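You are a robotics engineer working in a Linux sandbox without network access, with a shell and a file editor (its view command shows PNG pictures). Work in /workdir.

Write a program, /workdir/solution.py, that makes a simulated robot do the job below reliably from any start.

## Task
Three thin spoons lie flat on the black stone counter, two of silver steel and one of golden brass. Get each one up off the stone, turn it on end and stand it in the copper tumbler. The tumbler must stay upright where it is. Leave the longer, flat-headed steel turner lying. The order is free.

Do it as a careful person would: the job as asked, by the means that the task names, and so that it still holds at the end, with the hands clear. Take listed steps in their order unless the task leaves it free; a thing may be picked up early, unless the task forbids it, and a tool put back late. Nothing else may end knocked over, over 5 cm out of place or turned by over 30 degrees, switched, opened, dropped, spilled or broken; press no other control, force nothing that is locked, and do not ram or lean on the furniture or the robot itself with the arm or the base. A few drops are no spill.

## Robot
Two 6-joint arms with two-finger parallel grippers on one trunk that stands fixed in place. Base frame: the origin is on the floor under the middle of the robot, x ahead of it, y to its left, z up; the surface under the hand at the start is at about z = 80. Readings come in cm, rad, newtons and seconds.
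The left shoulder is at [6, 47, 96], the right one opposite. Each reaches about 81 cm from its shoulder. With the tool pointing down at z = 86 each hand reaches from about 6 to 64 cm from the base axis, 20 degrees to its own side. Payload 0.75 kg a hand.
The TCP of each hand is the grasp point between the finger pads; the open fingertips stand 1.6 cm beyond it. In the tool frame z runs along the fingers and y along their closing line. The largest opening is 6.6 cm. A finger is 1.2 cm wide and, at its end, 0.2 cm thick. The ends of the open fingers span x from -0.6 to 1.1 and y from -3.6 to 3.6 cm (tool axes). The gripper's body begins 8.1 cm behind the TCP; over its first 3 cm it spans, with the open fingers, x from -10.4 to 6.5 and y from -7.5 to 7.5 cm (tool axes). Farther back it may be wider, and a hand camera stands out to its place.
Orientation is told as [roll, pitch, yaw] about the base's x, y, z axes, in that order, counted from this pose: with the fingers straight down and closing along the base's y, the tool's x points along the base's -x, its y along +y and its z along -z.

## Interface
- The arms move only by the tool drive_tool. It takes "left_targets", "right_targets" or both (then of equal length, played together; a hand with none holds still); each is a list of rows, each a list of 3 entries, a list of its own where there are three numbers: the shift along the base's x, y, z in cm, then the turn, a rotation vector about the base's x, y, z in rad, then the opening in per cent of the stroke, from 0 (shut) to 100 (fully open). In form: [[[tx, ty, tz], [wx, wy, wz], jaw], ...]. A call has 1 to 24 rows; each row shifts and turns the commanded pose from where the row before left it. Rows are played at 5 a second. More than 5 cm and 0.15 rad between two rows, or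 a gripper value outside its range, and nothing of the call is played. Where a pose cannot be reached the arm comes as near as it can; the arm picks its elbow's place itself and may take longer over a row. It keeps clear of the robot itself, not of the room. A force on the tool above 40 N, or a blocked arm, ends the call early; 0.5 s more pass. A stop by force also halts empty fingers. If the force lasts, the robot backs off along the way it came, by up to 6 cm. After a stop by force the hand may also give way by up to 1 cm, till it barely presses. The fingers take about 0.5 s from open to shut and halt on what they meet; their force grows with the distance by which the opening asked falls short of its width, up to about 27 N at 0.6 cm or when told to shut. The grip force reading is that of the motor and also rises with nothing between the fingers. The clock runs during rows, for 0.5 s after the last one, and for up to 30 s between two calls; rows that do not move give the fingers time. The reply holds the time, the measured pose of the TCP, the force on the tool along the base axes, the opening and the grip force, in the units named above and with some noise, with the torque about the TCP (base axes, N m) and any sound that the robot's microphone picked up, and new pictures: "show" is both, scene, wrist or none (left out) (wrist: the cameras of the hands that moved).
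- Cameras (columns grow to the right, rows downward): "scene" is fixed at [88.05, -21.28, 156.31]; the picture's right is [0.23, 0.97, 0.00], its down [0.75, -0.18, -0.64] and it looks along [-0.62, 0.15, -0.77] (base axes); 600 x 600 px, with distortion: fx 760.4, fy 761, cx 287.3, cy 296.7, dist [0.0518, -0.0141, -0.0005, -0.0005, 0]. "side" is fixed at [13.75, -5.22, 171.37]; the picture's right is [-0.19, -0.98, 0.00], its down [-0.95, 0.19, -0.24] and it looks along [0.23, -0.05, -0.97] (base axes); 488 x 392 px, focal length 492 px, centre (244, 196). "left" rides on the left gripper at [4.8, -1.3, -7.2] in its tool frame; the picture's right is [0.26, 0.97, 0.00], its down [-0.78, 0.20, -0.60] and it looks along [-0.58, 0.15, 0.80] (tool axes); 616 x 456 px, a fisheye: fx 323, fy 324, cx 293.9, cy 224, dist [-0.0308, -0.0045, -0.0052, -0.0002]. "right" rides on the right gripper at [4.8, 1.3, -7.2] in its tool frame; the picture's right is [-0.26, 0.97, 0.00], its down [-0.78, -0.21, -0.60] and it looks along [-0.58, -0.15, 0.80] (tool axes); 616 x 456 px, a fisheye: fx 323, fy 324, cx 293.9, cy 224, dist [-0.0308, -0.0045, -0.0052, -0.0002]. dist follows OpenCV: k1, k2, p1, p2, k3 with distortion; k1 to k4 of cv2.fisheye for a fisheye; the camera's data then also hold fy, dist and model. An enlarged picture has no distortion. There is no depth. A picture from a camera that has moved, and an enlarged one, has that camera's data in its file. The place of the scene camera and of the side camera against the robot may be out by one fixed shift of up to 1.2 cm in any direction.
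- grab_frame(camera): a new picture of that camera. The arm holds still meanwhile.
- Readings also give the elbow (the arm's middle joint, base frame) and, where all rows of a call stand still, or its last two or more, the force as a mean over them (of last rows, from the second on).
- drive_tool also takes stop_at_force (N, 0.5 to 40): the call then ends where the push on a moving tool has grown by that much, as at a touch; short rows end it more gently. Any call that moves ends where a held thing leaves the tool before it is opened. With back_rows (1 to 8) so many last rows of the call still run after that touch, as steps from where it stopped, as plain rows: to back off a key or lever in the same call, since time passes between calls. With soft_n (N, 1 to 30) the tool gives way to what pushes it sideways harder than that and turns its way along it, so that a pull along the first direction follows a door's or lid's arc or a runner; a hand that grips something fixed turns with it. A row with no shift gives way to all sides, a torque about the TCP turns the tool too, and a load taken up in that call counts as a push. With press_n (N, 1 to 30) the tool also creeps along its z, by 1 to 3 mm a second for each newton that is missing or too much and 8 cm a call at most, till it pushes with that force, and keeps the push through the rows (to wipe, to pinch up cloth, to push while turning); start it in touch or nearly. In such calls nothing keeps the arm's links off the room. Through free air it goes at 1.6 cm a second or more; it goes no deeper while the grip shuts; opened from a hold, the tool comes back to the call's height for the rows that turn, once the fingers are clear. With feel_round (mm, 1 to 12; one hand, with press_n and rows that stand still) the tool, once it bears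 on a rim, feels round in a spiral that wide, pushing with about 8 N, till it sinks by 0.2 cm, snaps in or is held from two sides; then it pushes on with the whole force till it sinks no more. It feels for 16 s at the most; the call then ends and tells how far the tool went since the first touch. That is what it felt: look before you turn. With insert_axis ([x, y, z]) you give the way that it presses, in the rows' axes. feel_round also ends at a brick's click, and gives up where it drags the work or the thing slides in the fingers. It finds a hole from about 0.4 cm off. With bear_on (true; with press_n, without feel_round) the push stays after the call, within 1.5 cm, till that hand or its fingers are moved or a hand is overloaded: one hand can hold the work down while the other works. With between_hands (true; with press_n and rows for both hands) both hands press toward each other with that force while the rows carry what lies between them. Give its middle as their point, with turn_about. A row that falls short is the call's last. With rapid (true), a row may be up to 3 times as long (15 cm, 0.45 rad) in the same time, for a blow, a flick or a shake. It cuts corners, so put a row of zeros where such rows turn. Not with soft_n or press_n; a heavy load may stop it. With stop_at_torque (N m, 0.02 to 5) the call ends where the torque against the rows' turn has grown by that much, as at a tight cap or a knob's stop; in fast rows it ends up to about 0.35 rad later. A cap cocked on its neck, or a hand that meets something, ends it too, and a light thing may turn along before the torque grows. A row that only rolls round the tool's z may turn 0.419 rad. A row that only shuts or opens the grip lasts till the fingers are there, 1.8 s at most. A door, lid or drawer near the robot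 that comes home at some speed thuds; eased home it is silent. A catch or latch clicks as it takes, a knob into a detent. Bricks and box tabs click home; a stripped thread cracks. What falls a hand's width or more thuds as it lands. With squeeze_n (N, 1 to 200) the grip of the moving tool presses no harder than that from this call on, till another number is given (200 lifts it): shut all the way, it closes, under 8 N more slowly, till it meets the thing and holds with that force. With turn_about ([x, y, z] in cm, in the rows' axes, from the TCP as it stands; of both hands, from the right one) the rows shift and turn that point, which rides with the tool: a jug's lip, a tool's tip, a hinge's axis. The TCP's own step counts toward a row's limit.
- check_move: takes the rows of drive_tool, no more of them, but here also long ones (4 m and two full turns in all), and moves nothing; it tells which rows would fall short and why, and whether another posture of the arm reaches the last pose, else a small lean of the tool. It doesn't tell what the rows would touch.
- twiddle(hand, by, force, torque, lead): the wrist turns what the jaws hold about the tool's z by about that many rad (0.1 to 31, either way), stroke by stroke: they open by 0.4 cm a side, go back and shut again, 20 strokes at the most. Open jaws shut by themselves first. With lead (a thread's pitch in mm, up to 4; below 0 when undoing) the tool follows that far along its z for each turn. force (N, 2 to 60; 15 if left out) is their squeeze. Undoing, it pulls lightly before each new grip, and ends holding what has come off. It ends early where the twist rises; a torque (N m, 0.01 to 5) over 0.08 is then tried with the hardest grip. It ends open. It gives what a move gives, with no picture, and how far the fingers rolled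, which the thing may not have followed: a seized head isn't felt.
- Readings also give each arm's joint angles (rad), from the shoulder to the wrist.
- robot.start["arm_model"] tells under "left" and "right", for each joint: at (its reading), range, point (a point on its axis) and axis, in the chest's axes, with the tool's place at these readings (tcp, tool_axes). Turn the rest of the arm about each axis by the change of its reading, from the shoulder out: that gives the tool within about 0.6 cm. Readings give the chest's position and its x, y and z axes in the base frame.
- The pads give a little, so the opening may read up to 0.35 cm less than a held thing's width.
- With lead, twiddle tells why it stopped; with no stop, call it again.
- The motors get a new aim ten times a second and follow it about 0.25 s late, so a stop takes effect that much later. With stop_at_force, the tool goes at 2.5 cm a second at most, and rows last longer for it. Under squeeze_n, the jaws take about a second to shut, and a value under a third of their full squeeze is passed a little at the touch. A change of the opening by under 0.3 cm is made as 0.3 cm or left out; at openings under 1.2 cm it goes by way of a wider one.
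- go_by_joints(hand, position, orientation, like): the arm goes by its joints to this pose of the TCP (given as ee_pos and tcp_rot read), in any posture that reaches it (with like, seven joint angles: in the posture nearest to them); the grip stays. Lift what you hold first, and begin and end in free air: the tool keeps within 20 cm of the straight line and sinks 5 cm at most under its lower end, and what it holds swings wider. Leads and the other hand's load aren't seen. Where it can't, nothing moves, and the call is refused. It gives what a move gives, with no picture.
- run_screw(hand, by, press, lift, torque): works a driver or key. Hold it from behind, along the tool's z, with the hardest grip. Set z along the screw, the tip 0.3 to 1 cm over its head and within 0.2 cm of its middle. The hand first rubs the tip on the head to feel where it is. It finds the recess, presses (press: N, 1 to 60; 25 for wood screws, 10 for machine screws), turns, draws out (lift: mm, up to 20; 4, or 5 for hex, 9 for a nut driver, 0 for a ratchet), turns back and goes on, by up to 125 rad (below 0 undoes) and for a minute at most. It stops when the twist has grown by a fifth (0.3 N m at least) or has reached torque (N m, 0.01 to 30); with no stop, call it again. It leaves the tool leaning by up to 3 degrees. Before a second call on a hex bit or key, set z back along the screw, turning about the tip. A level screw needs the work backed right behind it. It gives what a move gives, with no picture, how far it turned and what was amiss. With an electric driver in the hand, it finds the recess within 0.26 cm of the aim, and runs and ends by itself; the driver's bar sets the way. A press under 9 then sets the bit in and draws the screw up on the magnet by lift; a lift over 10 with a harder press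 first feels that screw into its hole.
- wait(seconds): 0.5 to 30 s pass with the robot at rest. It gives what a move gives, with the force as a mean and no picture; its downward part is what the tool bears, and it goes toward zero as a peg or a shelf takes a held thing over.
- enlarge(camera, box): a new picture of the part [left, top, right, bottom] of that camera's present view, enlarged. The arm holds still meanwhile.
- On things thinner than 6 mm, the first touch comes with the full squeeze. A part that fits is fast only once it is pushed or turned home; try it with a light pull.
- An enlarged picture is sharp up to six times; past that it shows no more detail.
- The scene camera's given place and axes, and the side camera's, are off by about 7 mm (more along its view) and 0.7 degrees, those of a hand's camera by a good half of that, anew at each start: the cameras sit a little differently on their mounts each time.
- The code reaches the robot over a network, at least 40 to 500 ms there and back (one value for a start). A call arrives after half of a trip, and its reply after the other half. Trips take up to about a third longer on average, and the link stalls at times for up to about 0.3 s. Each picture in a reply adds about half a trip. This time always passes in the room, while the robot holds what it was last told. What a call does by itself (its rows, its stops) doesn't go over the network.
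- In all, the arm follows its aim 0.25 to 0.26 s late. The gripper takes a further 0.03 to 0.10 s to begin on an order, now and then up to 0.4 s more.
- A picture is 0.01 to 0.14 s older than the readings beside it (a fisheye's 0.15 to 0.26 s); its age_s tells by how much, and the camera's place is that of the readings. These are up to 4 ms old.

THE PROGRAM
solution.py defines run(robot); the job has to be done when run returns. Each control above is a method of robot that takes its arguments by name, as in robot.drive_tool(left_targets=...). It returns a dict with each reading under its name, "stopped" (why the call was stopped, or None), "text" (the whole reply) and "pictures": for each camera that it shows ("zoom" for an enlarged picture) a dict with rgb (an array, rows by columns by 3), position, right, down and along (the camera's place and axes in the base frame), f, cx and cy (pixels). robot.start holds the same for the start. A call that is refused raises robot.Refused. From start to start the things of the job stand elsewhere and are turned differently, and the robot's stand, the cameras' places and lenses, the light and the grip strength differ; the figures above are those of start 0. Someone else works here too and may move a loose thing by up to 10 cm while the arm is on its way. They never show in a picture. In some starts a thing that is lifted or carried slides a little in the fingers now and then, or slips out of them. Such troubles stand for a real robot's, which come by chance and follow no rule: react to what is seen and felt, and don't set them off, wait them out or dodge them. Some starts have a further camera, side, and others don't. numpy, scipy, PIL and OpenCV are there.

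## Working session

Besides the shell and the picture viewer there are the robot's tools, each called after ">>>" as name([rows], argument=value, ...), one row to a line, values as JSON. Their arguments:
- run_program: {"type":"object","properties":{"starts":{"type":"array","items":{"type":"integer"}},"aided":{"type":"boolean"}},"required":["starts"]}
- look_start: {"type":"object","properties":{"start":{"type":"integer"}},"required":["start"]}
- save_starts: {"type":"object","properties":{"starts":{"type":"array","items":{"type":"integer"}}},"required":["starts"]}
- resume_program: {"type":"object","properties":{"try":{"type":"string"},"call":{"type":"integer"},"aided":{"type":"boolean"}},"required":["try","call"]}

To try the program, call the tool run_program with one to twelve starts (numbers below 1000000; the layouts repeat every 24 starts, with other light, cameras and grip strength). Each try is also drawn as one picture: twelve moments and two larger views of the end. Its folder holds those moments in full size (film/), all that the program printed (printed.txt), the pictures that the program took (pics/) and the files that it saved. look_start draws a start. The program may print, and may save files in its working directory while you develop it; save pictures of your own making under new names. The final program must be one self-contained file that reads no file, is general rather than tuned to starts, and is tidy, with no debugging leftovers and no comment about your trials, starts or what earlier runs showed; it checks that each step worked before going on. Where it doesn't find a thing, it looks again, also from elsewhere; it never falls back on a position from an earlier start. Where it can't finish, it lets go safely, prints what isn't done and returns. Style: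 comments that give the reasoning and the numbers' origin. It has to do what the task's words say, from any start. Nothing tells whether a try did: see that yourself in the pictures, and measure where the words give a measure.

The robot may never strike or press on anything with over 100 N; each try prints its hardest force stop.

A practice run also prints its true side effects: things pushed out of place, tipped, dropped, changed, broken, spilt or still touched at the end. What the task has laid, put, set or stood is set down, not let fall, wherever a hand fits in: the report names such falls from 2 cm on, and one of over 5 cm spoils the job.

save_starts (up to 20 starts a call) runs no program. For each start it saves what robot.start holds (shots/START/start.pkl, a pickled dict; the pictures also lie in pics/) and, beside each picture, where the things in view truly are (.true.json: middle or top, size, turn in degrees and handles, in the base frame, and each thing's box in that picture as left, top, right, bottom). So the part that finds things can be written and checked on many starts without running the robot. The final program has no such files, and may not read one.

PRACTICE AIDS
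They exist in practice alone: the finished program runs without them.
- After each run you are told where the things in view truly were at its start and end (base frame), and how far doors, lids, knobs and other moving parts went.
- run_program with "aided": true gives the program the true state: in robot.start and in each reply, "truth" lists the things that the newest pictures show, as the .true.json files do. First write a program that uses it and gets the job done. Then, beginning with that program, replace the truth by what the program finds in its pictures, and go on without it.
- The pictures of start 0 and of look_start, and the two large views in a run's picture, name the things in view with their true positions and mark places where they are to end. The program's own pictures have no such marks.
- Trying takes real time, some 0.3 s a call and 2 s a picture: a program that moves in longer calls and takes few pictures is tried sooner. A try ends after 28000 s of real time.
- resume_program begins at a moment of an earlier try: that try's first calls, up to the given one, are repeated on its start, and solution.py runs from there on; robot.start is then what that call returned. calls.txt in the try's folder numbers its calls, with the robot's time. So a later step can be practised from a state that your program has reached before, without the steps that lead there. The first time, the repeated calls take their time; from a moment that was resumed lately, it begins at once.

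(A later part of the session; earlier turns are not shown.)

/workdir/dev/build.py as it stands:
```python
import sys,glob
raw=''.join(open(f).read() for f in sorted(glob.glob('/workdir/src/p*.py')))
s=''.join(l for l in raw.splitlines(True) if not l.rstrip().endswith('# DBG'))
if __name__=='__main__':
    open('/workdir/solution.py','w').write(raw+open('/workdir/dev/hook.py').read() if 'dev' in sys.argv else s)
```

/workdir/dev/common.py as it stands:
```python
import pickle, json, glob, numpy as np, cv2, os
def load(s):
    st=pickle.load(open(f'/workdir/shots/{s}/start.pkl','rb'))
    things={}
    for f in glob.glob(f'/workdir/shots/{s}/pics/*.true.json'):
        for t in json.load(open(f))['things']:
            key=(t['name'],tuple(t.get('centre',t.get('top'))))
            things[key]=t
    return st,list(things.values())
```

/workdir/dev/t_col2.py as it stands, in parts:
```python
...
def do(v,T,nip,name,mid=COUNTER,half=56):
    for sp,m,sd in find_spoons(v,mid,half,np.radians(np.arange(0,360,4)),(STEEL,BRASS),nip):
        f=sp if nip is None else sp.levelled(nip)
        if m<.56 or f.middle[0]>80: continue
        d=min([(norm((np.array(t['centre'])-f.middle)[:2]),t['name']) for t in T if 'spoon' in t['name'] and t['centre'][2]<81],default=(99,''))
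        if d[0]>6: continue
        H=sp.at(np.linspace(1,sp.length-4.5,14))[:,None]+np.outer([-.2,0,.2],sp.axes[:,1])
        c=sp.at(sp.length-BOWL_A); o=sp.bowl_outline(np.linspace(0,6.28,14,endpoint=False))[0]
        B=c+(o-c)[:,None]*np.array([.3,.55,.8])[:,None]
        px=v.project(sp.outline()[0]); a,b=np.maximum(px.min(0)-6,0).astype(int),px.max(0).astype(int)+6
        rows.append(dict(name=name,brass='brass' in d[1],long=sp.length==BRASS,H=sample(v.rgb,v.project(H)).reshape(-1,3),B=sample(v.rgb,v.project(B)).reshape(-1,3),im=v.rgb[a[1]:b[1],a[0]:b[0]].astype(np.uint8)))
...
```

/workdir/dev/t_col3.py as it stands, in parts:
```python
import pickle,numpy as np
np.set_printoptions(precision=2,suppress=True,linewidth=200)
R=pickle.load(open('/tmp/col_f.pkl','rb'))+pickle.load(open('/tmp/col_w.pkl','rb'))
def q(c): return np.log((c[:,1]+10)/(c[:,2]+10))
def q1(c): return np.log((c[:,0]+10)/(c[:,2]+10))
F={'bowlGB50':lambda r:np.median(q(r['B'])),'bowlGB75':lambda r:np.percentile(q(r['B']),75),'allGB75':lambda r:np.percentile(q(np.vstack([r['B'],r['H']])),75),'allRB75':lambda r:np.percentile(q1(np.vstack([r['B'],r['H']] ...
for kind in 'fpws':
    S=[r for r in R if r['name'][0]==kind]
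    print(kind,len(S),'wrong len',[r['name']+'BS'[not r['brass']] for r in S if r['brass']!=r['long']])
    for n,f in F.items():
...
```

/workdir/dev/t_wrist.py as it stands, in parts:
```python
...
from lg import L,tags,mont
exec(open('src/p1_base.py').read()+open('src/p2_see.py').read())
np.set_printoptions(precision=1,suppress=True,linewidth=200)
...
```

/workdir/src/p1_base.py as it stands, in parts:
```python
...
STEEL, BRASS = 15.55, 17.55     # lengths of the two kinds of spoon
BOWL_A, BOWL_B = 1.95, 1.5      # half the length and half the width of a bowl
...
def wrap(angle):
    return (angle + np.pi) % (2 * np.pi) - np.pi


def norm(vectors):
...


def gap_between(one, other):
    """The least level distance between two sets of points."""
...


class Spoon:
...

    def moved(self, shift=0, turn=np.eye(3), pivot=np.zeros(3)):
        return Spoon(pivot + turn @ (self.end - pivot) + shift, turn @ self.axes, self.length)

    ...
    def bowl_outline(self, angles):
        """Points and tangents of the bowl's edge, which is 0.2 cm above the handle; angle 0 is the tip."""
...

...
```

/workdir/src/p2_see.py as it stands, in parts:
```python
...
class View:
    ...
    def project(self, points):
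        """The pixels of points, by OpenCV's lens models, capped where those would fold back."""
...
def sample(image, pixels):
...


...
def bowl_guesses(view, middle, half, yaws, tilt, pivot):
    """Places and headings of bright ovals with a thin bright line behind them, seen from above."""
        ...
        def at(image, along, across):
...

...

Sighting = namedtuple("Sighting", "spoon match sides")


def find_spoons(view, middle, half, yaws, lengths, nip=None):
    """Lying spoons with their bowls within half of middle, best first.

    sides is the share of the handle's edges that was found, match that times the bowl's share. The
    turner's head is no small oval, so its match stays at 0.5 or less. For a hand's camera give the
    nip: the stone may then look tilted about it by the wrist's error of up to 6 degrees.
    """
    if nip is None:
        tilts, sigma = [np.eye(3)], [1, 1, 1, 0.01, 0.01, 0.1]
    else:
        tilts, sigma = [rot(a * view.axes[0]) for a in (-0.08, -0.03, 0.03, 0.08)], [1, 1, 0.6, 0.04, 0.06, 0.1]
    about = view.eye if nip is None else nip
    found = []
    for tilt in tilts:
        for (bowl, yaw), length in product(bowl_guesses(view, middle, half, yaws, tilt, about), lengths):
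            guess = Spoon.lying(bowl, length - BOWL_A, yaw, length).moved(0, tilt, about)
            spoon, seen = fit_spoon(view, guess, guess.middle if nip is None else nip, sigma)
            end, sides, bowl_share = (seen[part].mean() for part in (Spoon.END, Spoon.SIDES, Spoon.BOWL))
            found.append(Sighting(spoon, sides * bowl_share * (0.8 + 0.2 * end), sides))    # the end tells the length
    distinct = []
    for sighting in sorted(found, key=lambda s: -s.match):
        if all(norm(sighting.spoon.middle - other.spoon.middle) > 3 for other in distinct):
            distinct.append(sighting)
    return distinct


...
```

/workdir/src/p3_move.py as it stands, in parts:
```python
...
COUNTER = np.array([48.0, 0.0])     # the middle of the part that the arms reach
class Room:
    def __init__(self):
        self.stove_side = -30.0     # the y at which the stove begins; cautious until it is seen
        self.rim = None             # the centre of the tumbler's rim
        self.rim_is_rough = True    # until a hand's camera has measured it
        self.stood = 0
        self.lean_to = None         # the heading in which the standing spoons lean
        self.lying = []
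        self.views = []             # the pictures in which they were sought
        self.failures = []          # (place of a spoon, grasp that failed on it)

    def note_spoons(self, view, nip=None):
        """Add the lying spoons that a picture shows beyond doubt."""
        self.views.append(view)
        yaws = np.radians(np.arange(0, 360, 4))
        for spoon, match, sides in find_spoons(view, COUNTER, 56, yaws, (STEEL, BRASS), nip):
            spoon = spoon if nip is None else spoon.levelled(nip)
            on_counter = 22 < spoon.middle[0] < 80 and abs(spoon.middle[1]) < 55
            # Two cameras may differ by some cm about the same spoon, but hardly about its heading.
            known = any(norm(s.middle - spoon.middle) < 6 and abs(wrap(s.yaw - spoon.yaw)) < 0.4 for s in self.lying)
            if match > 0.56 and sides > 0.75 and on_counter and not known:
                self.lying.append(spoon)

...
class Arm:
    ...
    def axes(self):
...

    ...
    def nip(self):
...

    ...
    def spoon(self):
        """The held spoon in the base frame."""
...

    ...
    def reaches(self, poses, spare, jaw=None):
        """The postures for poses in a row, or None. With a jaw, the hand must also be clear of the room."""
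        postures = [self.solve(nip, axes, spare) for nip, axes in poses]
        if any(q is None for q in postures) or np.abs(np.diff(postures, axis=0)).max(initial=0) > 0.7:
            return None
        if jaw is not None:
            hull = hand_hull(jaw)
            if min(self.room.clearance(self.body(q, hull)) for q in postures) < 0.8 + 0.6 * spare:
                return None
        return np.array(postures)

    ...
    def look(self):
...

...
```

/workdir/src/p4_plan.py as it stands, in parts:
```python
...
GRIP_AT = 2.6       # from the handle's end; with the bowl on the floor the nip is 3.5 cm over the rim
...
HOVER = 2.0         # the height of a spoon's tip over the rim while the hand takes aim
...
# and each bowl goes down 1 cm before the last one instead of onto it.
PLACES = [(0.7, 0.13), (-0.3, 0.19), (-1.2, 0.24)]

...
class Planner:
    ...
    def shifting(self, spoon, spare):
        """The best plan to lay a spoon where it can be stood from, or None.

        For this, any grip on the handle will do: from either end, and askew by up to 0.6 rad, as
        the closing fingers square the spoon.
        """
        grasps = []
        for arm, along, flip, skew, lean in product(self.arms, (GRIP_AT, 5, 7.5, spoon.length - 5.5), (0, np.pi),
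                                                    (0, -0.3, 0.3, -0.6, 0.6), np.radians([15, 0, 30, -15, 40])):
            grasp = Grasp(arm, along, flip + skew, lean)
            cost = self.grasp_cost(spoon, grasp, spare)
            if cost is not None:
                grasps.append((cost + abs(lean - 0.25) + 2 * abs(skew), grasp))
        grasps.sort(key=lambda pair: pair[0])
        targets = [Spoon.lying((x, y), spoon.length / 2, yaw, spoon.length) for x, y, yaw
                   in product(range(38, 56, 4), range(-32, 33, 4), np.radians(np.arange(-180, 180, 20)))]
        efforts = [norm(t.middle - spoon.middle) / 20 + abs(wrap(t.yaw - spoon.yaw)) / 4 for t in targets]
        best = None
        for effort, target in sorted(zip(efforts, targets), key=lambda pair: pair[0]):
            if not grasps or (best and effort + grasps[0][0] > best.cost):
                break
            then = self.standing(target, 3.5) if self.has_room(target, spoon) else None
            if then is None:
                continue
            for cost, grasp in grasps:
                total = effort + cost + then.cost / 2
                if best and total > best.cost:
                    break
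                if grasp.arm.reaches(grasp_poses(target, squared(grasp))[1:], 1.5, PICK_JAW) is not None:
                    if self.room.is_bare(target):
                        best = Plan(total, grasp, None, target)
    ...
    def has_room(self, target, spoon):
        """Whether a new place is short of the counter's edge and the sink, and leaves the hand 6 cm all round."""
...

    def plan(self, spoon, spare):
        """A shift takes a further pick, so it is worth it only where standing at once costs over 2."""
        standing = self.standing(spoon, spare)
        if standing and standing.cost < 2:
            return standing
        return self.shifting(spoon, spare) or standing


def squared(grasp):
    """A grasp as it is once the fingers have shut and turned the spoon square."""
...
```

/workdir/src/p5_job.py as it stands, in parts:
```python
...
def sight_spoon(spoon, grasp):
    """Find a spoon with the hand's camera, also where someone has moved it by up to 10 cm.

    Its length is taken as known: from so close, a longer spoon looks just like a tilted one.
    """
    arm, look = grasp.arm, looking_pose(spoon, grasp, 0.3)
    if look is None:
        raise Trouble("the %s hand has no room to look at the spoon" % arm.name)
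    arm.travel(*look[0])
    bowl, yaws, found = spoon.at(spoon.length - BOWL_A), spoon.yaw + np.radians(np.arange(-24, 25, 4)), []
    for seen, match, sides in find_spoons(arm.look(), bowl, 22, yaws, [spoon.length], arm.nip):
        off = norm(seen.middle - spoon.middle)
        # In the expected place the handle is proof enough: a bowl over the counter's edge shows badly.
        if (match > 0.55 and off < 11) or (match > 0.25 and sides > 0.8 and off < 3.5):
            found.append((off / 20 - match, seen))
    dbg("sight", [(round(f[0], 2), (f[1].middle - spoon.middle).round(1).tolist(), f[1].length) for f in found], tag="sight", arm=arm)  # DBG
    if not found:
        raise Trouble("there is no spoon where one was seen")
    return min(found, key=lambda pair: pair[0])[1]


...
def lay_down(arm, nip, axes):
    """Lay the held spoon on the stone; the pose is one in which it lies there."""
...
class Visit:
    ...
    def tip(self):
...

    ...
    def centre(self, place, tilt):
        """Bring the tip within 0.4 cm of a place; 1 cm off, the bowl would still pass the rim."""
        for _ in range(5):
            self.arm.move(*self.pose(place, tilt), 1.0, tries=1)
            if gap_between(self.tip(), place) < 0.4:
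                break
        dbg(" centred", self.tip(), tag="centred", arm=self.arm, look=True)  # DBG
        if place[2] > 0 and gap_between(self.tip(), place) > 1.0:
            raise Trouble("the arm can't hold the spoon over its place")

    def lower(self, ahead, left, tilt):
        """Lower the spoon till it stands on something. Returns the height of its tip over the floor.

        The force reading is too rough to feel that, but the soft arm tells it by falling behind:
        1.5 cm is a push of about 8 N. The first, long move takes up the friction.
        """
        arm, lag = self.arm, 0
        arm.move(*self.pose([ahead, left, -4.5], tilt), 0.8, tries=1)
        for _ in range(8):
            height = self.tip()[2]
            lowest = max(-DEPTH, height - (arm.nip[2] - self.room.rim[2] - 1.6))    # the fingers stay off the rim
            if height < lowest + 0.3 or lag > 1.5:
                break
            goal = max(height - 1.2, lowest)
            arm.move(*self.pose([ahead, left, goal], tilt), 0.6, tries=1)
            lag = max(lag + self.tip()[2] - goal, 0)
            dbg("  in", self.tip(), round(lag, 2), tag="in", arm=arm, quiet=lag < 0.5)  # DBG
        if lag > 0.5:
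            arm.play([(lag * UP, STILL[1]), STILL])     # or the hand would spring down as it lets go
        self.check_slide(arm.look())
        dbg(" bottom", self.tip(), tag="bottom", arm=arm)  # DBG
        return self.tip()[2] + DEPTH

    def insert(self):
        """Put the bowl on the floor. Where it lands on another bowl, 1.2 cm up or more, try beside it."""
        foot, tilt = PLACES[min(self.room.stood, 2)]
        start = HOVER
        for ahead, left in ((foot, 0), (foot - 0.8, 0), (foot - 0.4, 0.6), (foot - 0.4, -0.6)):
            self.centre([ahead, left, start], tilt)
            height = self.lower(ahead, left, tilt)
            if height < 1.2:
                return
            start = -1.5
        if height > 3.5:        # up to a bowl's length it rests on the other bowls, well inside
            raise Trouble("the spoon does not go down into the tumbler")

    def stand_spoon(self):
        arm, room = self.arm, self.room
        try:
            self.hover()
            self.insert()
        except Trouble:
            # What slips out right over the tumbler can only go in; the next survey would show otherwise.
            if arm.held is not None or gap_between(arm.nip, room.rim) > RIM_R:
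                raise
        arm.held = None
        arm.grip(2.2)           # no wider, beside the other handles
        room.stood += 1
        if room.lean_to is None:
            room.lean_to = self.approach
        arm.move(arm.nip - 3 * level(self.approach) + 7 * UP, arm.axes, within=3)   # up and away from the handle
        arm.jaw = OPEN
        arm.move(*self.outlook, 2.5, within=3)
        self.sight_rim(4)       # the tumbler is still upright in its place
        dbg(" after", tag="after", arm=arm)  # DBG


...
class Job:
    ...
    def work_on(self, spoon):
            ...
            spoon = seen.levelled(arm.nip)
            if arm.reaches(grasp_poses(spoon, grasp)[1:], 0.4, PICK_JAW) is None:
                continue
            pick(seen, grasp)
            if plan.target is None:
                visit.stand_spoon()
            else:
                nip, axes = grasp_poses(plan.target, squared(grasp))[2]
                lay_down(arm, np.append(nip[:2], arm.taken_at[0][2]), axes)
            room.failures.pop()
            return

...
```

```bash
cd /workdir && cp -r src dev/src_v2 && python3 - <<'EOF'
import re
def sub(f,a,b):
    s=open(f).read(); assert s.count(a)==1,(f,a,s.count(a)); open(f,'w').write(s.replace(a,b))
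P2,P3,P4,P5=['src/'+n for n in('p2_see.py','p3_move.py','p4_plan.py','p5_job.py')]
# --- length by colour
sub(P2,'''Sighting = namedtuple("Sighting", "spoon match sides")


def find_spoons(view, middle, half, yaws, lengths, nip=None):''','''def yellowness(view, spoon):
    """The log of red over blue in a spoon's yellowest tenth; the rest may mirror the dark room."""
    centre, edge = spoon.at(spoon.length - BOWL_A), spoon.bowl_outline(np.arange(14) * np.pi / 7)[0]
    bowl = centre + (edge - centre)[:, None] * np.array([[0.3], [0.55], [0.8]])
    handle = spoon.at(np.linspace(1, spoon.length - 4.5, 14))[:, None] + np.outer([-0.2, 0, 0.2], spoon.axes[:, 1])
    colour = np.log(sample(view.rgb, view.project(np.vstack([bowl, handle]))) + 10)
    return np.percentile(colour[..., 0] - colour[..., 2], 90)


Sighting = namedtuple("Sighting", "spoon match sides")


def find_spoons(view, middle, half, yaws, nip=None):''')
sub(P2,'''        for (bowl, yaw), length in product(bowl_guesses(view, middle, half, yaws, tilt, about), lengths):''',
'''        for (bowl, yaw), length in product(bowl_guesses(view, middle, half, yaws, tilt, about), (STEEL, BRASS)):''')
sub(P2,'''            found.append(Sighting(spoon, sides * bowl_share * (0.8 + 0.2 * end), sides))    # the end tells the length
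    distinct = []
    for sighting in sorted(found, key=lambda s: -s.match):
''','''            match = sides * bowl_share * (0.8 + 0.2 * end)
            # A longer spoon looks much like a nearer one, so the colour has a say in the length:
            # steel measures about 0.25 in yellowness, brass 0.5 to 1.
            brassy = np.clip(yellowness(view, spoon) - 0.48, -0.15, 0.15)
            found.append((match + (brassy if length == BRASS else -brassy), Sighting(spoon, match, sides)))
    distinct = []
    for _, sighting in sorted(found, key=lambda pair: -pair[0]):
''')
sub(P3,'find_spoons(view, COUNTER, 56, yaws, (STEEL, BRASS), nip)','find_spoons(view, COUNTER, 56, yaws, nip)')
sub(P5,'''    """Find a spoon with the hand's camera, also where someone has moved it by up to 10 cm.

    Its length is taken as known: from so close, a longer spoon looks just like a tilted one.
    """
''','''    """Find a spoon with the hand's camera, also where someone has moved it by up to 10 cm."""
''')
sub(P5,'find_spoons(arm.look(), bowl, 22, yaws, [spoon.length], arm.nip)','find_spoons(arm.look(), bowl, 22, yaws, arm.nip)')
sub(P4,'(GRIP_AT, 5, 7.5, spoon.length - 5.5)','(GRIP_AT, 5, 7.5, 10)')
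# --- shift loop
sub(P3,'''        self.failures = []          # (place of a spoon, grasp that failed on it)
''','''        self.failures = []          # (place of a spoon, grasp that failed on it)
        self.laid = []              # where spoons were shifted to since the last one was stood
''')
sub(P3,'''            # Two cameras may differ by some cm about the same spoon, but hardly about its heading.
            known = any(norm(s.middle - spoon.middle) < 6 and abs(wrap(s.yaw - spoon.yaw)) < 0.4 for s in self.lying)
            if match > 0.56 and sides > 0.75 and on_counter and not known:
''','''            if match > 0.56 and sides > 0.75 and on_counter and not spoon.is_among(self.lying):
''')
sub('src/p1_base.py','''    def moved(self, shift=0''','''    def is_among(self, others):
        """Two cameras may differ by some cm about the same lying spoon, but hardly about its heading."""
        return any(norm(other.middle - self.middle) < 6 and abs(wrap(other.yaw - self.yaw)) < 0.3 for other in others)

    def moved(self, shift=0''')
sub(P3,'< 0.8 + 0.6 * spare:','< 0.8 + spare:')
sub(P4,'''            then = self.standing(target, 3.5) if self.has_room(target, spoon) else None
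''','''            if target.is_among(self.room.laid) or not self.has_room(target, spoon):
                continue
            then = self.standing(target, 3.5)
''')
sub(P4,'''        """A shift takes a further pick, so it is worth it only where standing at once costs over 2."""
        standing = self.standing(spoon, spare)
        if standing and standing.cost < 2:
''','''        """A shift takes a further pick, so it is worth it only where standing at once costs over 2.

        A spoon that was just shifted is stood if at all possible, so that it doesn't go to and fro.
        """
        shifted_before = spoon.is_among(self.room.laid)
        standing = self.standing(spoon, spare) or (self.standing(spoon, 0.4) if shifted_before else None)
        if standing and (standing.cost < 2 or shifted_before):
''')
sub(P5,'''                lay_down(arm, np.append(nip[:2], arm.taken_at[0][2]), axes)
''','''                lay_down(arm, np.append(nip[:2], arm.taken_at[0][2]), axes)
                room.laid.append(plan.target)
''')
sub(P5,'''        room.stood += 1
''','''        room.stood, room.laid = room.stood + 1, []
''')
# --- insertion
sub(P4,'PLACES = [(0.7, 0.13), (-0.3, 0.19), (-1.2, 0.24)]','PLACES = [(0.5, 0.18), (-0.4, 0.21), (-1.25, 0.24)]')
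sub(P5,'[ahead, left, -4.5]','[ahead, left, -3.5]')
sub(P5,'''        """Put the bowl on the floor. Where it lands on another bowl, 1.2 cm up or more, try beside it."""
        foot, tilt = PLACES[min(self.room.stood, 2)]
        start = HOVER
        for ahead, left in ((foot, 0), (foot - 0.8, 0), (foot - 0.4, 0.6), (foot - 0.4, -0.6)):
            self.centre([ahead, left, start], tilt)
            height = self.lower(ahead, left, tilt)
            if height < 1.2:
                return
            start = -1.5
''','''        """Put the bowl on the floor. Where it lands on another spoon, 1.2 cm up or more, try beside it."""
        foot, tilt = PLACES[min(self.room.stood, 2)]
        for ahead, left in ((foot, 0), (foot - 0.8, 0), (foot / 2, 0.9), (foot / 2, -0.9)):
            self.centre([ahead, left, HOVER], tilt)
            height = self.lower(ahead, left, tilt)
            if height < 1.2:
                return
''')
sub(P5,'if place[2] > 0 and gap_between(self.tip(), place) > 1.0:','if gap_between(self.tip(), place) > 1.0:')
EOF
sed -i 's/np.radians(np.arange(0,360,4)),(STEEL,BRASS),nip)/np.radians(np.arange(0,360,4)),nip)/' dev/t_col2.py
(timeout 560 python3 dev/t_col2.py w > /tmp/o_w 2>&1 &) ; timeout 560 python3 dev/t_col2.py f; sleep 5; cat /tmp/o_w; python3 dev/t_col3.py | grep -E "wrong|RB90"
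```

```text
f 219 wrong len []
    allRB90 steel top [0.3  0.32 0.32 0.33] brass low [0.44 0.53 0.55 0.6  0.61 0.63 0.63 0.65]
p 144 wrong len []
    allRB90 steel top [0.29 0.3  0.32 0.33] brass low [0.51 0.53 0.53 0.57 0.62 0.64 0.67 0.67]
w 159 wrong len ['w12:14S', 'w14:121B', 'w3:106B', 'w8:8B', 'w8:42B', 'w10:10B', 'w10:30B', 'w15:72B', 'w19:103B', 'w21:8B', 'w34:17B', 'w34:56B']
    allRB90 steel top [0.39 0.4  0.42 0.43] brass low [0.68 0.74 0.77 0.8  0.87 0.87 0.88 0.9 ]
s 26 wrong len ['s34:189S', 's34:193S', 's34:195S', 's34:195S', 's47:94S', 's47:100S']
    allRB90 steel top [0.3  0.31 0.32 0.33] brass low [0.31 0.49 0.5 ]
```

```bash
cd /workdir; pgrep -af t_col2; ls -la /tmp/col_*.pkl; cat /tmp/o_w; git -C /workdir status 2>/dev/null | head -3; diff -r dev/src_v2 src | head -150
```

```text
-rw-r--r-- 1 agent agent 5832933 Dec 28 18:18 /tmp/col_f.pkl
-rw-r--r-- 1 agent agent 8417091 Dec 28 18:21 /tmp/col_w.pkl
diff -r dev/src_v2/p1_base.py src/p1_base.py
108a109,112
>     def is_among(self, others):
>         """Two cameras may differ by some cm about the same lying spoon, but hardly about its heading."""
>         return any(norm(other.middle - self.middle) < 6 and abs(wrap(other.yaw - self.yaw)) < 0.3 for other in others)
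> 
diff -r dev/src_v2/p2_see.py src/p2_see.py
143a144,152
> def yellowness(view, spoon):
>     """The log of red over blue in a spoon's yellowest tenth; the rest may mirror the dark room."""
>     centre, edge = spoon.at(spoon.length - BOWL_A), spoon.bowl_outline(np.arange(14) * np.pi / 7)[0]
>     bowl = centre + (edge - centre)[:, None] * np.array([[0.3], [0.55], [0.8]])
>     handle = spoon.at(np.linspace(1, spoon.length - 4.5, 14))[:, None] + np.outer([-0.2, 0, 0.2], spoon.axes[:, 1])
>     colour = np.log(sample(view.rgb, view.project(np.vstack([bowl, handle]))) + 10)
>     return np.percentile(colour[..., 0] - colour[..., 2], 90)
> 
> 
147c156
< def find_spoons(view, middle, half, yaws, lengths, nip=None):
---
> def find_spoons(view, middle, half, yaws, nip=None):
161c170
<         for (bowl, yaw), length in product(bowl_guesses(view, middle, half, yaws, tilt, about), lengths):
---
>         for (bowl, yaw), length in product(bowl_guesses(view, middle, half, yaws, tilt, about), (STEEL, BRASS)):
165c174,178
<             found.append(Sighting(spoon, sides * bowl_share * (0.8 + 0.2 * end), sides))    # the end tells the length
---
>             match = sides * bowl_share * (0.8 + 0.2 * end)
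>             # A longer spoon looks much like a nearer one, so the colour has a say in the length:
>             # steel measures about 0.25 in yellowness, brass 0.5 to 1.
>             brassy = np.clip(yellowness(view, spoon) - 0.48, -0.15, 0.15)
>             found.append((match + (brassy if length == BRASS else -brassy), Sighting(spoon, match, sides)))
167c180
<     for sighting in sorted(found, key=lambda s: -s.match):
---
>     for _, sighting in sorted(found, key=lambda pair: -pair[0]):
diff -r dev/src_v2/p3_move.py src/p3_move.py
19a20
>         self.laid = []              # where spoons were shifted to since the last one was stood
25c26
<         for spoon, match, sides in find_spoons(view, COUNTER, 56, yaws, (STEEL, BRASS), nip):
---
>         for spoon, match, sides in find_spoons(view, COUNTER, 56, yaws, nip):
28,30c29
<             # Two cameras may differ by some cm about the same spoon, but hardly about its heading.
<             known = any(norm(s.middle - spoon.middle) < 6 and abs(wrap(s.yaw - spoon.yaw)) < 0.4 for s in self.lying)
<             if match > 0.56 and sides > 0.75 and on_counter and not known:
---
>             if match > 0.56 and sides > 0.75 and on_counter and not spoon.is_among(self.lying):
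185c184
<             if min(self.room.clearance(self.body(q, hull)) for q in postures) < 0.8 + 0.6 * spare:
---
>             if min(self.room.clearance(self.body(q, hull)) for q in postures) < 0.8 + spare:
diff -r dev/src_v2/p4_plan.py src/p4_plan.py
19c19
< PLACES = [(0.7, 0.13), (-0.3, 0.19), (-1.2, 0.24)]
---
> PLACES = [(0.5, 0.18), (-0.4, 0.21), (-1.25, 0.24)]
107c107
<         for arm, along, flip, skew, lean in product(self.arms, (GRIP_AT, 5, 7.5, spoon.length - 5.5), (0, np.pi),
---
>         for arm, along, flip, skew, lean in product(self.arms, (GRIP_AT, 5, 7.5, 10), (0, np.pi),
121c121,123
<             then = self.standing(target, 3.5) if self.has_room(target, spoon) else None
---
>             if target.is_among(self.room.laid) or not self.has_room(target, spoon):
>                 continue
>             then = self.standing(target, 3.5)
142,144c144,150
<         """A shift takes a further pick, so it is worth it only where standing at once costs over 2."""
<         standing = self.standing(spoon, spare)
<         if standing and standing.cost < 2:
---
>         """A shift takes a further pick, so it is worth it only where standing at once costs over 2.
> 
>         A spoon that was just shifted is stood if at all possible, so that it doesn't go to and fro.
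>         """
>         shifted_before = spoon.is_among(self.room.laid)
>         standing = self.standing(spoon, spare) or (self.standing(spoon, 0.4) if shifted_before else None)
>         if standing and (standing.cost < 2 or shifted_before):
diff -r dev/src_v2/p5_job.py src/p5_job.py
8,11c8
<     """Find a spoon with the hand's camera, also where someone has moved it by up to 10 cm.
< 
<     Its length is taken as known: from so close, a longer spoon looks just like a tilted one.
<     """
---
>     """Find a spoon with the hand's camera, also where someone has moved it by up to 10 cm."""
17c14
<     for seen, match, sides in find_spoons(arm.look(), bowl, 22, yaws, [spoon.length], arm.nip):
---
>     for seen, match, sides in find_spoons(arm.look(), bowl, 22, yaws, arm.nip):
224c221
<         if place[2] > 0 and gap_between(self.tip(), place) > 1.0:
---
>         if gap_between(self.tip(), place) > 1.0:
234c231
<         arm.move(*self.pose([ahead, left, -4.5], tilt), 0.8, tries=1)
---
>         arm.move(*self.pose([ahead, left, -3.5], tilt), 0.8, tries=1)
251c248
<         """Put the bowl on the floor. Where it lands on another bowl, 1.2 cm up or more, try beside it."""
---
>         """Put the bowl on the floor. Where it lands on another spoon, 1.2 cm up or more, try beside it."""
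253,255c250,251
<         start = HOVER
<         for ahead, left in ((foot, 0), (foot - 0.8, 0), (foot - 0.4, 0.6), (foot - 0.4, -0.6)):
<             self.centre([ahead, left, start], tilt)
---
>         for ahead, left in ((foot, 0), (foot - 0.8, 0), (foot / 2, 0.9), (foot / 2, -0.9)):
>             self.centre([ahead, left, HOVER], tilt)
259d254
<             start = -1.5
274c269
<         room.stood += 1
---
>         room.stood, room.laid = room.stood + 1, []
357a353
>                 room.laid.append(plan.target)
```

```bash
cd /workdir && python3 dev/t_col3.py | grep -E "wrong|RB90"; timeout 560 python3 dev/t_plan.py 0 24 r
```

```text
f 219 wrong len []
    allRB90 steel top [0.3  0.32 0.32 0.33] brass low [0.44 0.53 0.55 0.6  0.61 0.63 0.63 0.65]
p 144 wrong len []
    allRB90 steel top [0.29 0.3  0.32 0.33] brass low [0.51 0.53 0.53 0.57 0.62 0.64 0.67 0.67]
w 159 wrong len []
    allRB90 steel top [0.39 0.4  0.42 0.43] brass low [0.7  0.74 0.77 0.8  0.87 0.87 0.88 0.9 ]
s 25 wrong len ['s25:275B', 's47:100S']
    allRB90 steel top [0.3  0.31 0.32 0.32] brass low [0.31 0.49 0.5 ]
0 r10 c0.9 a0 | r20 c0.0 a0 | SHIFT(l15 c1.2 sw3.1)>r20 c0.0 a0
1 SHIFT(l15 c0.8 sw3.1)>r20 c0.1 a0 | l20 c0.0 a0 | r10 c0.5 a0
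2 r30 c0.5 a10 | l20 c0.8 a-20 | l10 c0.9 a-10
3 l20 c0.0 a0 | SHIFT(l15 c0.4 sw3.1)>l20 c0.0 a0 | SHIFT(r15 c0.6 sw3.1)>r10 c0.8 a10
4 r20 c0.0 a0 | l20 c0.0 a0 | l10 c0.9 a0
5 r20 c0.0 a0 | SHIFT(l15 c0.3 sw3.1)>l20 c0.0 a0 | l10 c0.9 a0
6 r20 c0.6 a0 | SHIFT(l15 c0.3 sw3.1)>l20 c0.0 a0 | l10 c0.5 a0
7 r10 c0.5 a0 | l20 c0.4 a-20 | l20 c0.5 a-30
8 SHIFT(r15 c0.5 sw3.1)>l20 c0.0 a0 | l20 c0.0 a0 | l20 c0.0 a0
9 r20 c0.2 a0 | SHIFT(l15 c0.6 sw3.1)>r20 c0.0 a0 | SHIFT(l15 c1.2 sw0.0)>r20 c0.0 a0
10 SHIFT(r30 c1.6 sw3.1)>r20 c0.1 a0 | l20 c0.0 a0 | l20 c0.0 a0
11 l20 c0.5 a0 | l20 c0.0 a0 | r10 c0.7 a10
12 l20 c0.0 a0 | SHIFT(r15 c0.5 sw3.1)>r20 c0.1 a0 | SHIFT(l30 c1.1 sw3.1)>l20 c0.0 a0
13 SHIFT(l15 c0.5 sw3.1)>l20 c0.0 a0 | r20 c0.0 a0 | l20 c0.0 a0
14 l20 c0.6 a0 | SHIFT(l15 c1.0 sw3.1)>l20 c0.0 a0 | SHIFT(r0 c1.0 sw3.1)>r20 c0.0 a0
15 l20 c0.0 a0 | SHIFT(r15 c0.8 sw3.1)>l20 c0.0 a0 | l10 c0.6 a0
16 SHIFT(l15 c1.0 sw3.1)>l10 c0.7 a-10 | SHIFT(l15 c0.6 sw3.1)>l10 c0.6 a-10 | NOPLAN
17 SHIFT(l15 c0.3 sw0.0)>l20 c0.2 a-10 | r20 c0.4 a-10 | SHIFT(l0 c1.0 sw0.0)>l20 c0.1 a-10
18 r20 c0.0 a0 | SHIFT(l15 c1.0 sw0.0)>r20 c0.0 a0 | r20 c0.0 a0
19 l20 c0.0 a0 | SHIFT(r15 c1.0 sw0.0)>l20 c0.0 a0 | l20 c0.2 a0
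20 SHIFT(l15 c0.7 sw3.1)>l20 c0.1 a0 | l20 c0.4 a0 | r20 c0.0 a0
21 SHIFT(r40 c2.9 sw3.1)>l20 c0.2 a-10 | SHIFT(l30 c1.6 sw2.8)>l20 c0.0 a-10 | l20 c0.8 a-10
22 SHIFT(l30 c1.4 sw3.4)>l20 c0.0 a0 | r10 c0.9 a0 | l20 c0.5 a0
23 r20 c0.5 a20 | l10 c0.9 a20 | l20 c0.0 a20
```

```bash
cd /workdir && python3 dev/build.py && python3 dev/lint.py; python3 dev/build.py dev
```

```text
unused local spoon in failed_on
unused local jaw in hand_hull
unused local lean in approach
unused local spoon in has_room
unused globals {'run'}
unused members set()
unknown attrs ['BOWL', 'END', 'Refused', 'SIDES', '_replace', 'along', 'as_matrix', 'as_rotvec', 'cost', 'drive_tool', 'from_euler', 'from_matrix', 'from_rotvec', 'grab_frame', 'grasp', 'lean', 'start', 'swing', 'target']
long []
```

>>> run_program(starts=[49,57,58,62,67,69,71,64,48,50,51,53], aided=false)

```text
start 49: the program ran to its end; ended at 456 s after 234 calls; force stops 0; side effects: none; picture: runs/012_start49/film.png
truly, at the start (base frame, cm): steel spoon middle [41.0, 25.1, 80.2], turned 174.0 degrees; tumbler top [33.4, 2.2, 80.4], turned 33.0 degrees; brass spoon middle [36.3, -34.9, 80.2], turned -139.0 degrees; steel spoon middle [51.8, 2.7, 80.2], turned 168.0 degrees; copper tumbler middle [33.5, 2.2, 84.9], turned 33.0 degrees; steel turner middle [58.8, -15.0, 80.1], turned -90.0 degrees
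truly, at the end (base frame, cm): steel spoon middle [35.2, 2.8, 87.6], turned -160.0 degrees; tumbler top [33.3, 2.3, 80.4], turned 34.0 degrees; brass spoon middle [34.9, 2.7, 88.5], turned -162.0 degrees; steel spoon middle [31.9, 0.9, 87.5], turned 89.0 degrees
truly, parts that move: sink side top drawer slides from 0 (shut) to 368 (open) mm: 0 at the start, 0 to 0 on the way, 0 at the end
Trying again: the spoon is no longer under the hand
Trying again: the spoon slipped out of the fingers

start 57: the program ran to its end; ended at 496 s after 255 calls; force stops 0; side effects: none; picture: runs/012_start57/film.png
truly, at the start (base frame, cm): steel spoon middle [35.1, 14.8, 80.2], turned 137.0 degrees; tumbler top [32.3, -17.9, 80.4], turned 103.0 degrees; brass spoon middle [53.3, -30.6, 80.2], turned 49.0 degrees; steel spoon middle [50.8, 18.2, 80.2], turned -105.0 degrees; copper tumbler middle [32.3, -17.8, 84.9], turned 103.0 degrees; steel turner middle [69.7, -20.0, 80.1], turned -90.0 degrees; sink side top drawer middle [46.6, 0.5, 61.4], slid to 0.0 (shut 0.0, open 36.8)
truly, at the end (base frame, cm): steel spoon middle [34.0, -17.5, 87.5], turned -179.0 degrees; tumbler top [32.3, -17.9, 80.4], turned 103.0 degrees; brass spoon middle [34.7, -18.4, 88.7], turned 157.0 degrees; steel spoon middle [33.1, -19.7, 87.5], turned 161.0 degrees; copper tumbler middle [32.2, -17.8, 84.9], turned 103.0 degrees
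truly, parts that move: sink side top drawer slides from 0 (shut) to 368 (open) mm: 0 at the start, 0 to 0 on the way, 0 at the end; stove side top drawer slides from 0 (shut) to 368 (open) mm: 0 at the start, 0 to 0 on the way, 0 at the end; sink side middle drawer slides from 0 (shut) to 368 (open) mm: 0 at the start, 0 to 0 on the way, 0 at the end
Trying again: the spoon slipped out of the fingers
Trying again: the spoon is no longer under the hand
Trying again: the spoon is no longer under the hand
Trying again: the spoon slipped out of the fingers

start 58: the program ran to its end; ended at 449 s after 233 calls; force stops 0; side effects: none; picture: runs/012_start58/film.png
truly, at the start (base frame, cm): steel spoon middle [40.8, 32.9, 80.2], turned -149.0 degrees; tumbler top [45.4, 1.3, 80.4], turned 102.0 degrees; brass spoon middle [58.2, -8.5, 80.2], turned -134.0 degrees; steel spoon middle [57.2, 29.6, 80.2], turned 23.0 degrees; copper tumbler middle [45.4, 1.4, 84.9], turned 102.0 degrees; steel turner middle [70.0, -0.9, 80.1], turned -90.0 degrees; sink side top drawer middle [51.6, 5.5, 61.4], slid to 0.0 (shut 0.0, open 36.8)
truly, at the end (base frame, cm): steel spoon middle [47.0, 1.9, 87.7], turned -169.0 degrees; tumbler top [45.4, 1.3, 80.4], turned 102.0 degrees; brass spoon middle [46.8, 1.3, 88.6], turned -169.0 degrees; steel spoon middle [47.5, 1.5, 87.7], turned -172.0 degrees
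truly, parts that move: sink side top drawer slides from 0 (shut) to 368 (open) mm: 0 at the start, 0 to 0 on the way, 0 at the end; sink side middle drawer slides from 0 (shut) to 368 (open) mm: 0 at the start, 0 to 0 on the way, 0 at the end
Trying again: the spoon is no longer under the hand
Trying again: the spoon slipped out of the fingers
Trying again: the spoon slipped out of the fingers

start 62: the program ran to its end; ended at 392 s after 192 calls; force stops 0; side effects: none; picture: runs/012_start62/film.png
truly, at the start (base frame, cm): steel spoon middle [40.9, 16.2, 80.2], turned -29.0 degrees; tumbler top [29.0, 3.6, 80.4], turned -121.0 degrees; brass spoon middle [30.9, -32.3, 80.2], turned -147.0 degrees; steel spoon middle [60.0, 11.5, 80.2], turned 128.0 degrees; copper tumbler middle [28.9, 3.5, 84.9], turned -121.0 degrees
truly, at the end (base frame, cm): steel spoon middle [31.2, 3.6, 87.8], turned 168.0 degrees; tumbler top [29.0, 3.6, 80.4], turned -121.0 degrees; brass spoon middle [31.0, 3.1, 88.7], turned 171.0 degrees; steel spoon middle [30.0, 3.6, 87.6], turned -180.0 degrees
truly, parts that move: sink side top drawer slides from 0 (shut) to 368 (open) mm: 0 at the start, 0 to 0 on the way, 0 at the end; stove side top drawer slides from 0 (shut) to 368 (open) mm: 0 at the start, 0 to 0 on the way, 0 at the end; sink side middle drawer slides from 0 (shut) to 368 (open) mm: 0 at the start, 0 to 0 on the way, 0 at the end

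start 67: the program ran to its end; ended at 368 s after 169 calls; force stops 0; side effects: none; picture: runs/012_start67/film.png
truly, at the start (base frame, cm): steel spoon middle [50.6, 44.5, 80.2], turned -43.0 degrees; tumbler top [38.4, 16.1, 80.4], turned -109.0 degrees; brass spoon middle [30.8, -10.1, 80.2], turned 141.0 degrees; steel spoon middle [57.9, 29.3, 80.2], turned 66.0 degrees; copper tumbler middle [38.4, 16.0, 84.9], turned -109.0 degrees; steel turner middle [65.0, 7.5, 80.1], turned -90.0 degrees
truly, at the end (base frame, cm): steel spoon middle [40.1, 16.8, 87.7], turned -166.0 degrees; tumbler top [38.4, 16.1, 80.4], turned -109.0 degrees; brass spoon middle [39.9, 17.1, 88.6], turned -170.0 degrees; steel spoon middle [40.5, 16.5, 87.7], turned 179.0 degrees; copper tumbler middle [38.4, 16.0, 84.9], turned -109.0 degrees; big burner knob middle [49.5, -75.0, 86.2], turned to 0.0 degrees (shut 0.0, open 180.0)
truly, parts that move: big burner knob turns from 0 (shut) to 180 (open) degrees: 0 at the start, 0 to 0 on the way, 0 at the end; sink side top drawer slides from 0 (shut) to 368 (open) mm: 0 at the start, 0 to 0 on the way, 0 at the end

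start 69: the program ran to its end; ended at 401 s after 234 calls; force stops 0; side effects: none; picture: runs/012_start69/film.png
truly, at the start (base frame, cm): steel spoon middle [39.8, 32.3, 80.2], turned -43.0 degrees; tumbler top [29.1, -7.6, 80.4], turned 124.0 degrees; brass spoon middle [44.9, -27.9, 80.2], turned 113.0 degrees; steel spoon middle [61.7, 16.0, 80.2], turned -143.0 degrees; copper tumbler middle [29.0, -7.5, 84.9], turned 124.0 degrees
truly, at the end (base frame, cm): steel spoon middle [29.6, -6.7, 87.7], turned -175.0 degrees; tumbler top [29.2, -7.4, 80.4], turned 126.0 degrees; brass spoon middle [30.5, -5.8, 88.1], turned -115.0 degrees; steel spoon middle [31.0, -6.2, 87.7], turned -127.0 degrees; big burner knob middle [49.5, -60.0, 86.2], turned to 0.0 degrees (shut 0.0, open 180.0); back burner knob middle [49.5, -71.5, 86.2], turned to 0.0 degrees (shut 0.0, open 180.0)
truly, parts that move: big burner knob turns from 0 (shut) to 180 (open) degrees: 0 at the start, 0 to 0 on the way, 0 at the end; back burner knob turns from 0 (shut) to 180 (open) degrees: 0 at the start, 0 to 0 on the way, 0 at the end; sink side top drawer slides from 0 (shut) to 368 (open) mm: 0 at the start, 0 to 0 on the way, 0 at the end
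Trying again: there is no free way for the left arm

start 71: the program ran to its end; ended at 246 s after 143 calls; force stops 0; side effects: none; picture: runs/012_start71/film.png
truly, at the start (base frame, cm): steel spoon middle [46.4, 29.2, 80.2], turned 47.0 degrees; tumbler top [34.1, 10.5, 80.4], turned -97.0 degrees; brass spoon middle [37.0, -10.4, 80.2], turned 92.0 degrees; steel spoon middle [64.6, 19.8, 80.2], turned 2.0 degrees; copper tumbler middle [34.1, 10.4, 84.9], turned -97.0 degrees; steel turner middle [70.0, -0.3, 80.1], turned -90.0 degrees; sink side top drawer middle [51.6, 0.5, 61.4], slid to 0.0 (shut 0.0, open 36.8)
truly, at the end (base frame, cm): steel spoon middle [35.0, 12.3, 87.7], turned -125.0 degrees; tumbler top [34.1, 10.5, 80.4], turned -97.0 degrees; brass spoon middle [36.1, 11.7, 88.7], turned -131.0 degrees; steel spoon middle [34.9, 11.4, 87.6], turned -138.0 degrees
truly, parts that move: sink side top drawer slides from 0 (shut) to 368 (open) mm: 0 at the start, 0 to 0 on the way, 0 at the end

start 64: the program ran to its end; ended at 409 s after 249 calls; force stops 0; side effects: none; picture: runs/012_start64/film.png
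truly, at the start (base frame, cm): steel spoon middle [53.0, 28.6, 80.2], turned 158.0 degrees; tumbler top [56.9, 2.4, 80.4], turned -59.0 degrees; brass spoon middle [47.3, -24.6, 80.2], turned -34.0 degrees; steel spoon middle [57.2, 17.5, 80.2], turned -176.0 degrees; copper tumbler middle [57.0, 2.3, 84.9], turned -59.0 degrees; steel turner middle [70.0, -10.2, 80.1], turned -90.0 degrees
truly, at the end (base frame, cm): steel spoon middle [58.9, 2.5, 87.6], turned -171.0 degrees; tumbler top [57.0, 2.5, 80.4], turned -59.0 degrees; brass spoon middle [57.4, 0.8, 88.1], turned 108.0 degrees; steel spoon middle [59.2, 1.9, 87.8], turned 146.0 degrees
truly, parts that move: purifier switch turns from 0 (shut) to 30 (open) degrees: 0 at the start, 0 to 0 on the way, 0 at the end
Trying again: the spoon slipped out of the fingers

start 48: the program ran to its end; ended at 272 s after 160 calls; force stops 0; side effects: none; picture: runs/012_start48/film.png
truly, at the start (base frame, cm): steel spoon middle [36.3, 3.5, 80.2], turned 88.0 degrees; tumbler top [48.9, -13.6, 80.4], turned -74.0 degrees; brass spoon middle [38.5, -31.6, 80.2], turned 40.0 degrees; steel spoon middle [55.4, 7.5, 80.2], turned 175.0 degrees; copper tumbler middle [48.9, -13.7, 84.9], turned -74.0 degrees; steel turner middle [65.0, -28.9, 80.1], turned -90.0 degrees
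truly, at the end (base frame, cm): steel spoon middle [50.6, -13.3, 87.7], turned -169.0 degrees; tumbler top [48.9, -13.6, 80.4], turned -74.0 degrees; brass spoon middle [51.4, -13.4, 88.7], turned -168.0 degrees; steel spoon middle [50.0, -13.4, 87.7], turned -172.0 degrees
truly, parts that move: stove side top drawer slides from 0 (shut) to 368 (open) mm: 0 at the start, 0 to 0 on the way, 0 at the end; sink side top drawer slides from 0 (shut) to 368 (open) mm: 0 at the start, 0 to 0 on the way, 0 at the end; sink side middle drawer slides from 0 (shut) to 368 (open) mm: 0 at the start, 0 to 0 on the way, 0 at the end

start 50: the program ran to its end; ended at 295 s after 169 calls; force stops 0; side effects: none; picture: runs/012_start50/film.png
truly, at the start (base frame, cm): steel spoon middle [35.2, 20.4, 80.2], turned 88.0 degrees; tumbler top [50.3, -1.7, 80.4], turned 92.0 degrees; brass spoon middle [37.7, -4.9, 80.2], turned 118.0 degrees; steel spoon middle [57.3, 18.5, 80.2], turned -50.0 degrees; copper tumbler middle [50.3, -1.6, 84.9], turned 92.0 degrees; steel turner middle [65.0, -2.1, 80.1], turned -90.0 degrees; sink side top drawer middle [46.6, 0.5, 61.4], slid to 0.0 (shut 0.0, open 36.8)
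truly, at the end (base frame, cm): steel spoon middle [52.0, -2.4, 87.5], turned 157.0 degrees; tumbler top [50.3, -1.7, 80.4], turned 92.0 degrees; brass spoon middle [51.8, 0.1, 88.7], turned -118.0 degrees; steel spoon middle [51.5, -2.7, 87.5], turned 152.0 degrees
truly, parts that move: sink side top drawer slides from 0 (shut) to 368 (open) mm: 0 at the start, 0 to 0 on the way, 0 at the end; sink side middle drawer slides from 0 (shut) to 368 (open) mm: 0 at the start, 0 to 0 on the way, 0 at the end

start 51: the program ran to its end; ended at 410 s after 225 calls; force stops 0; side effects: none; picture: runs/012_start51/film.png
truly, at the start (base frame, cm): steel spoon middle [39.4, 25.1, 80.2], turned -95.0 degrees; tumbler top [46.4, 5.1, 80.4], turned 11.0 degrees; brass spoon middle [47.5, -12.5, 80.2], turned 175.0 degrees; steel spoon middle [56.7, 22.3, 80.2], turned -169.0 degrees; copper tumbler middle [46.5, 5.1, 84.9], turned 11.0 degrees; steel turner middle [65.0, 2.1, 80.1], turned -90.0 degrees
truly, at the end (base frame, cm): steel spoon middle [48.5, 4.2, 87.8], turned 143.0 degrees; tumbler top [46.4, 5.1, 80.4], turned 11.0 degrees; brass spoon middle [48.3, 5.6, 88.2], turned -172.0 degrees; steel spoon middle [47.9, 3.9, 87.7], turned 136.0 degrees
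Trying again: the spoon is no longer under the hand
Trying again: the spoon is no longer under the hand

start 53: the program ran to its end; ended at 386 s after 212 calls; force stops 0; side effects: none; picture: runs/012_start53/film.png
truly, at the start (base frame, cm): steel spoon middle [37.1, 25.5, 80.2], turned -27.0 degrees; tumbler top [40.6, -1.5, 80.4], turned 53.0 degrees; brass spoon middle [32.1, -21.4, 80.2], turned -76.0 degrees; steel spoon middle [54.8, 18.9, 80.2], turned 75.0 degrees; copper tumbler middle [40.7, -1.4, 84.9], turned 53.0 degrees; steel turner middle [65.0, -5.5, 80.1], turned -90.0 degrees
truly, at the end (base frame, cm): steel spoon middle [41.9, -0.4, 87.6], turned -159.0 degrees; tumbler top [40.6, -1.5, 80.4], turned 53.0 degrees; brass spoon middle [43.0, -1.1, 88.7], turned -173.0 degrees; steel spoon middle [41.4, 0.0, 87.4], turned -148.0 degrees
truly, parts that move: sink side top drawer slides from 0 (shut) to 368 (open) mm: 0 at the start, 0 to 0 on the way, 0 at the end
Trying again: there is no free way for the left arm
Trying again: the spoon is no longer under the hand
Trying again: the spoon is no longer under the hand
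```

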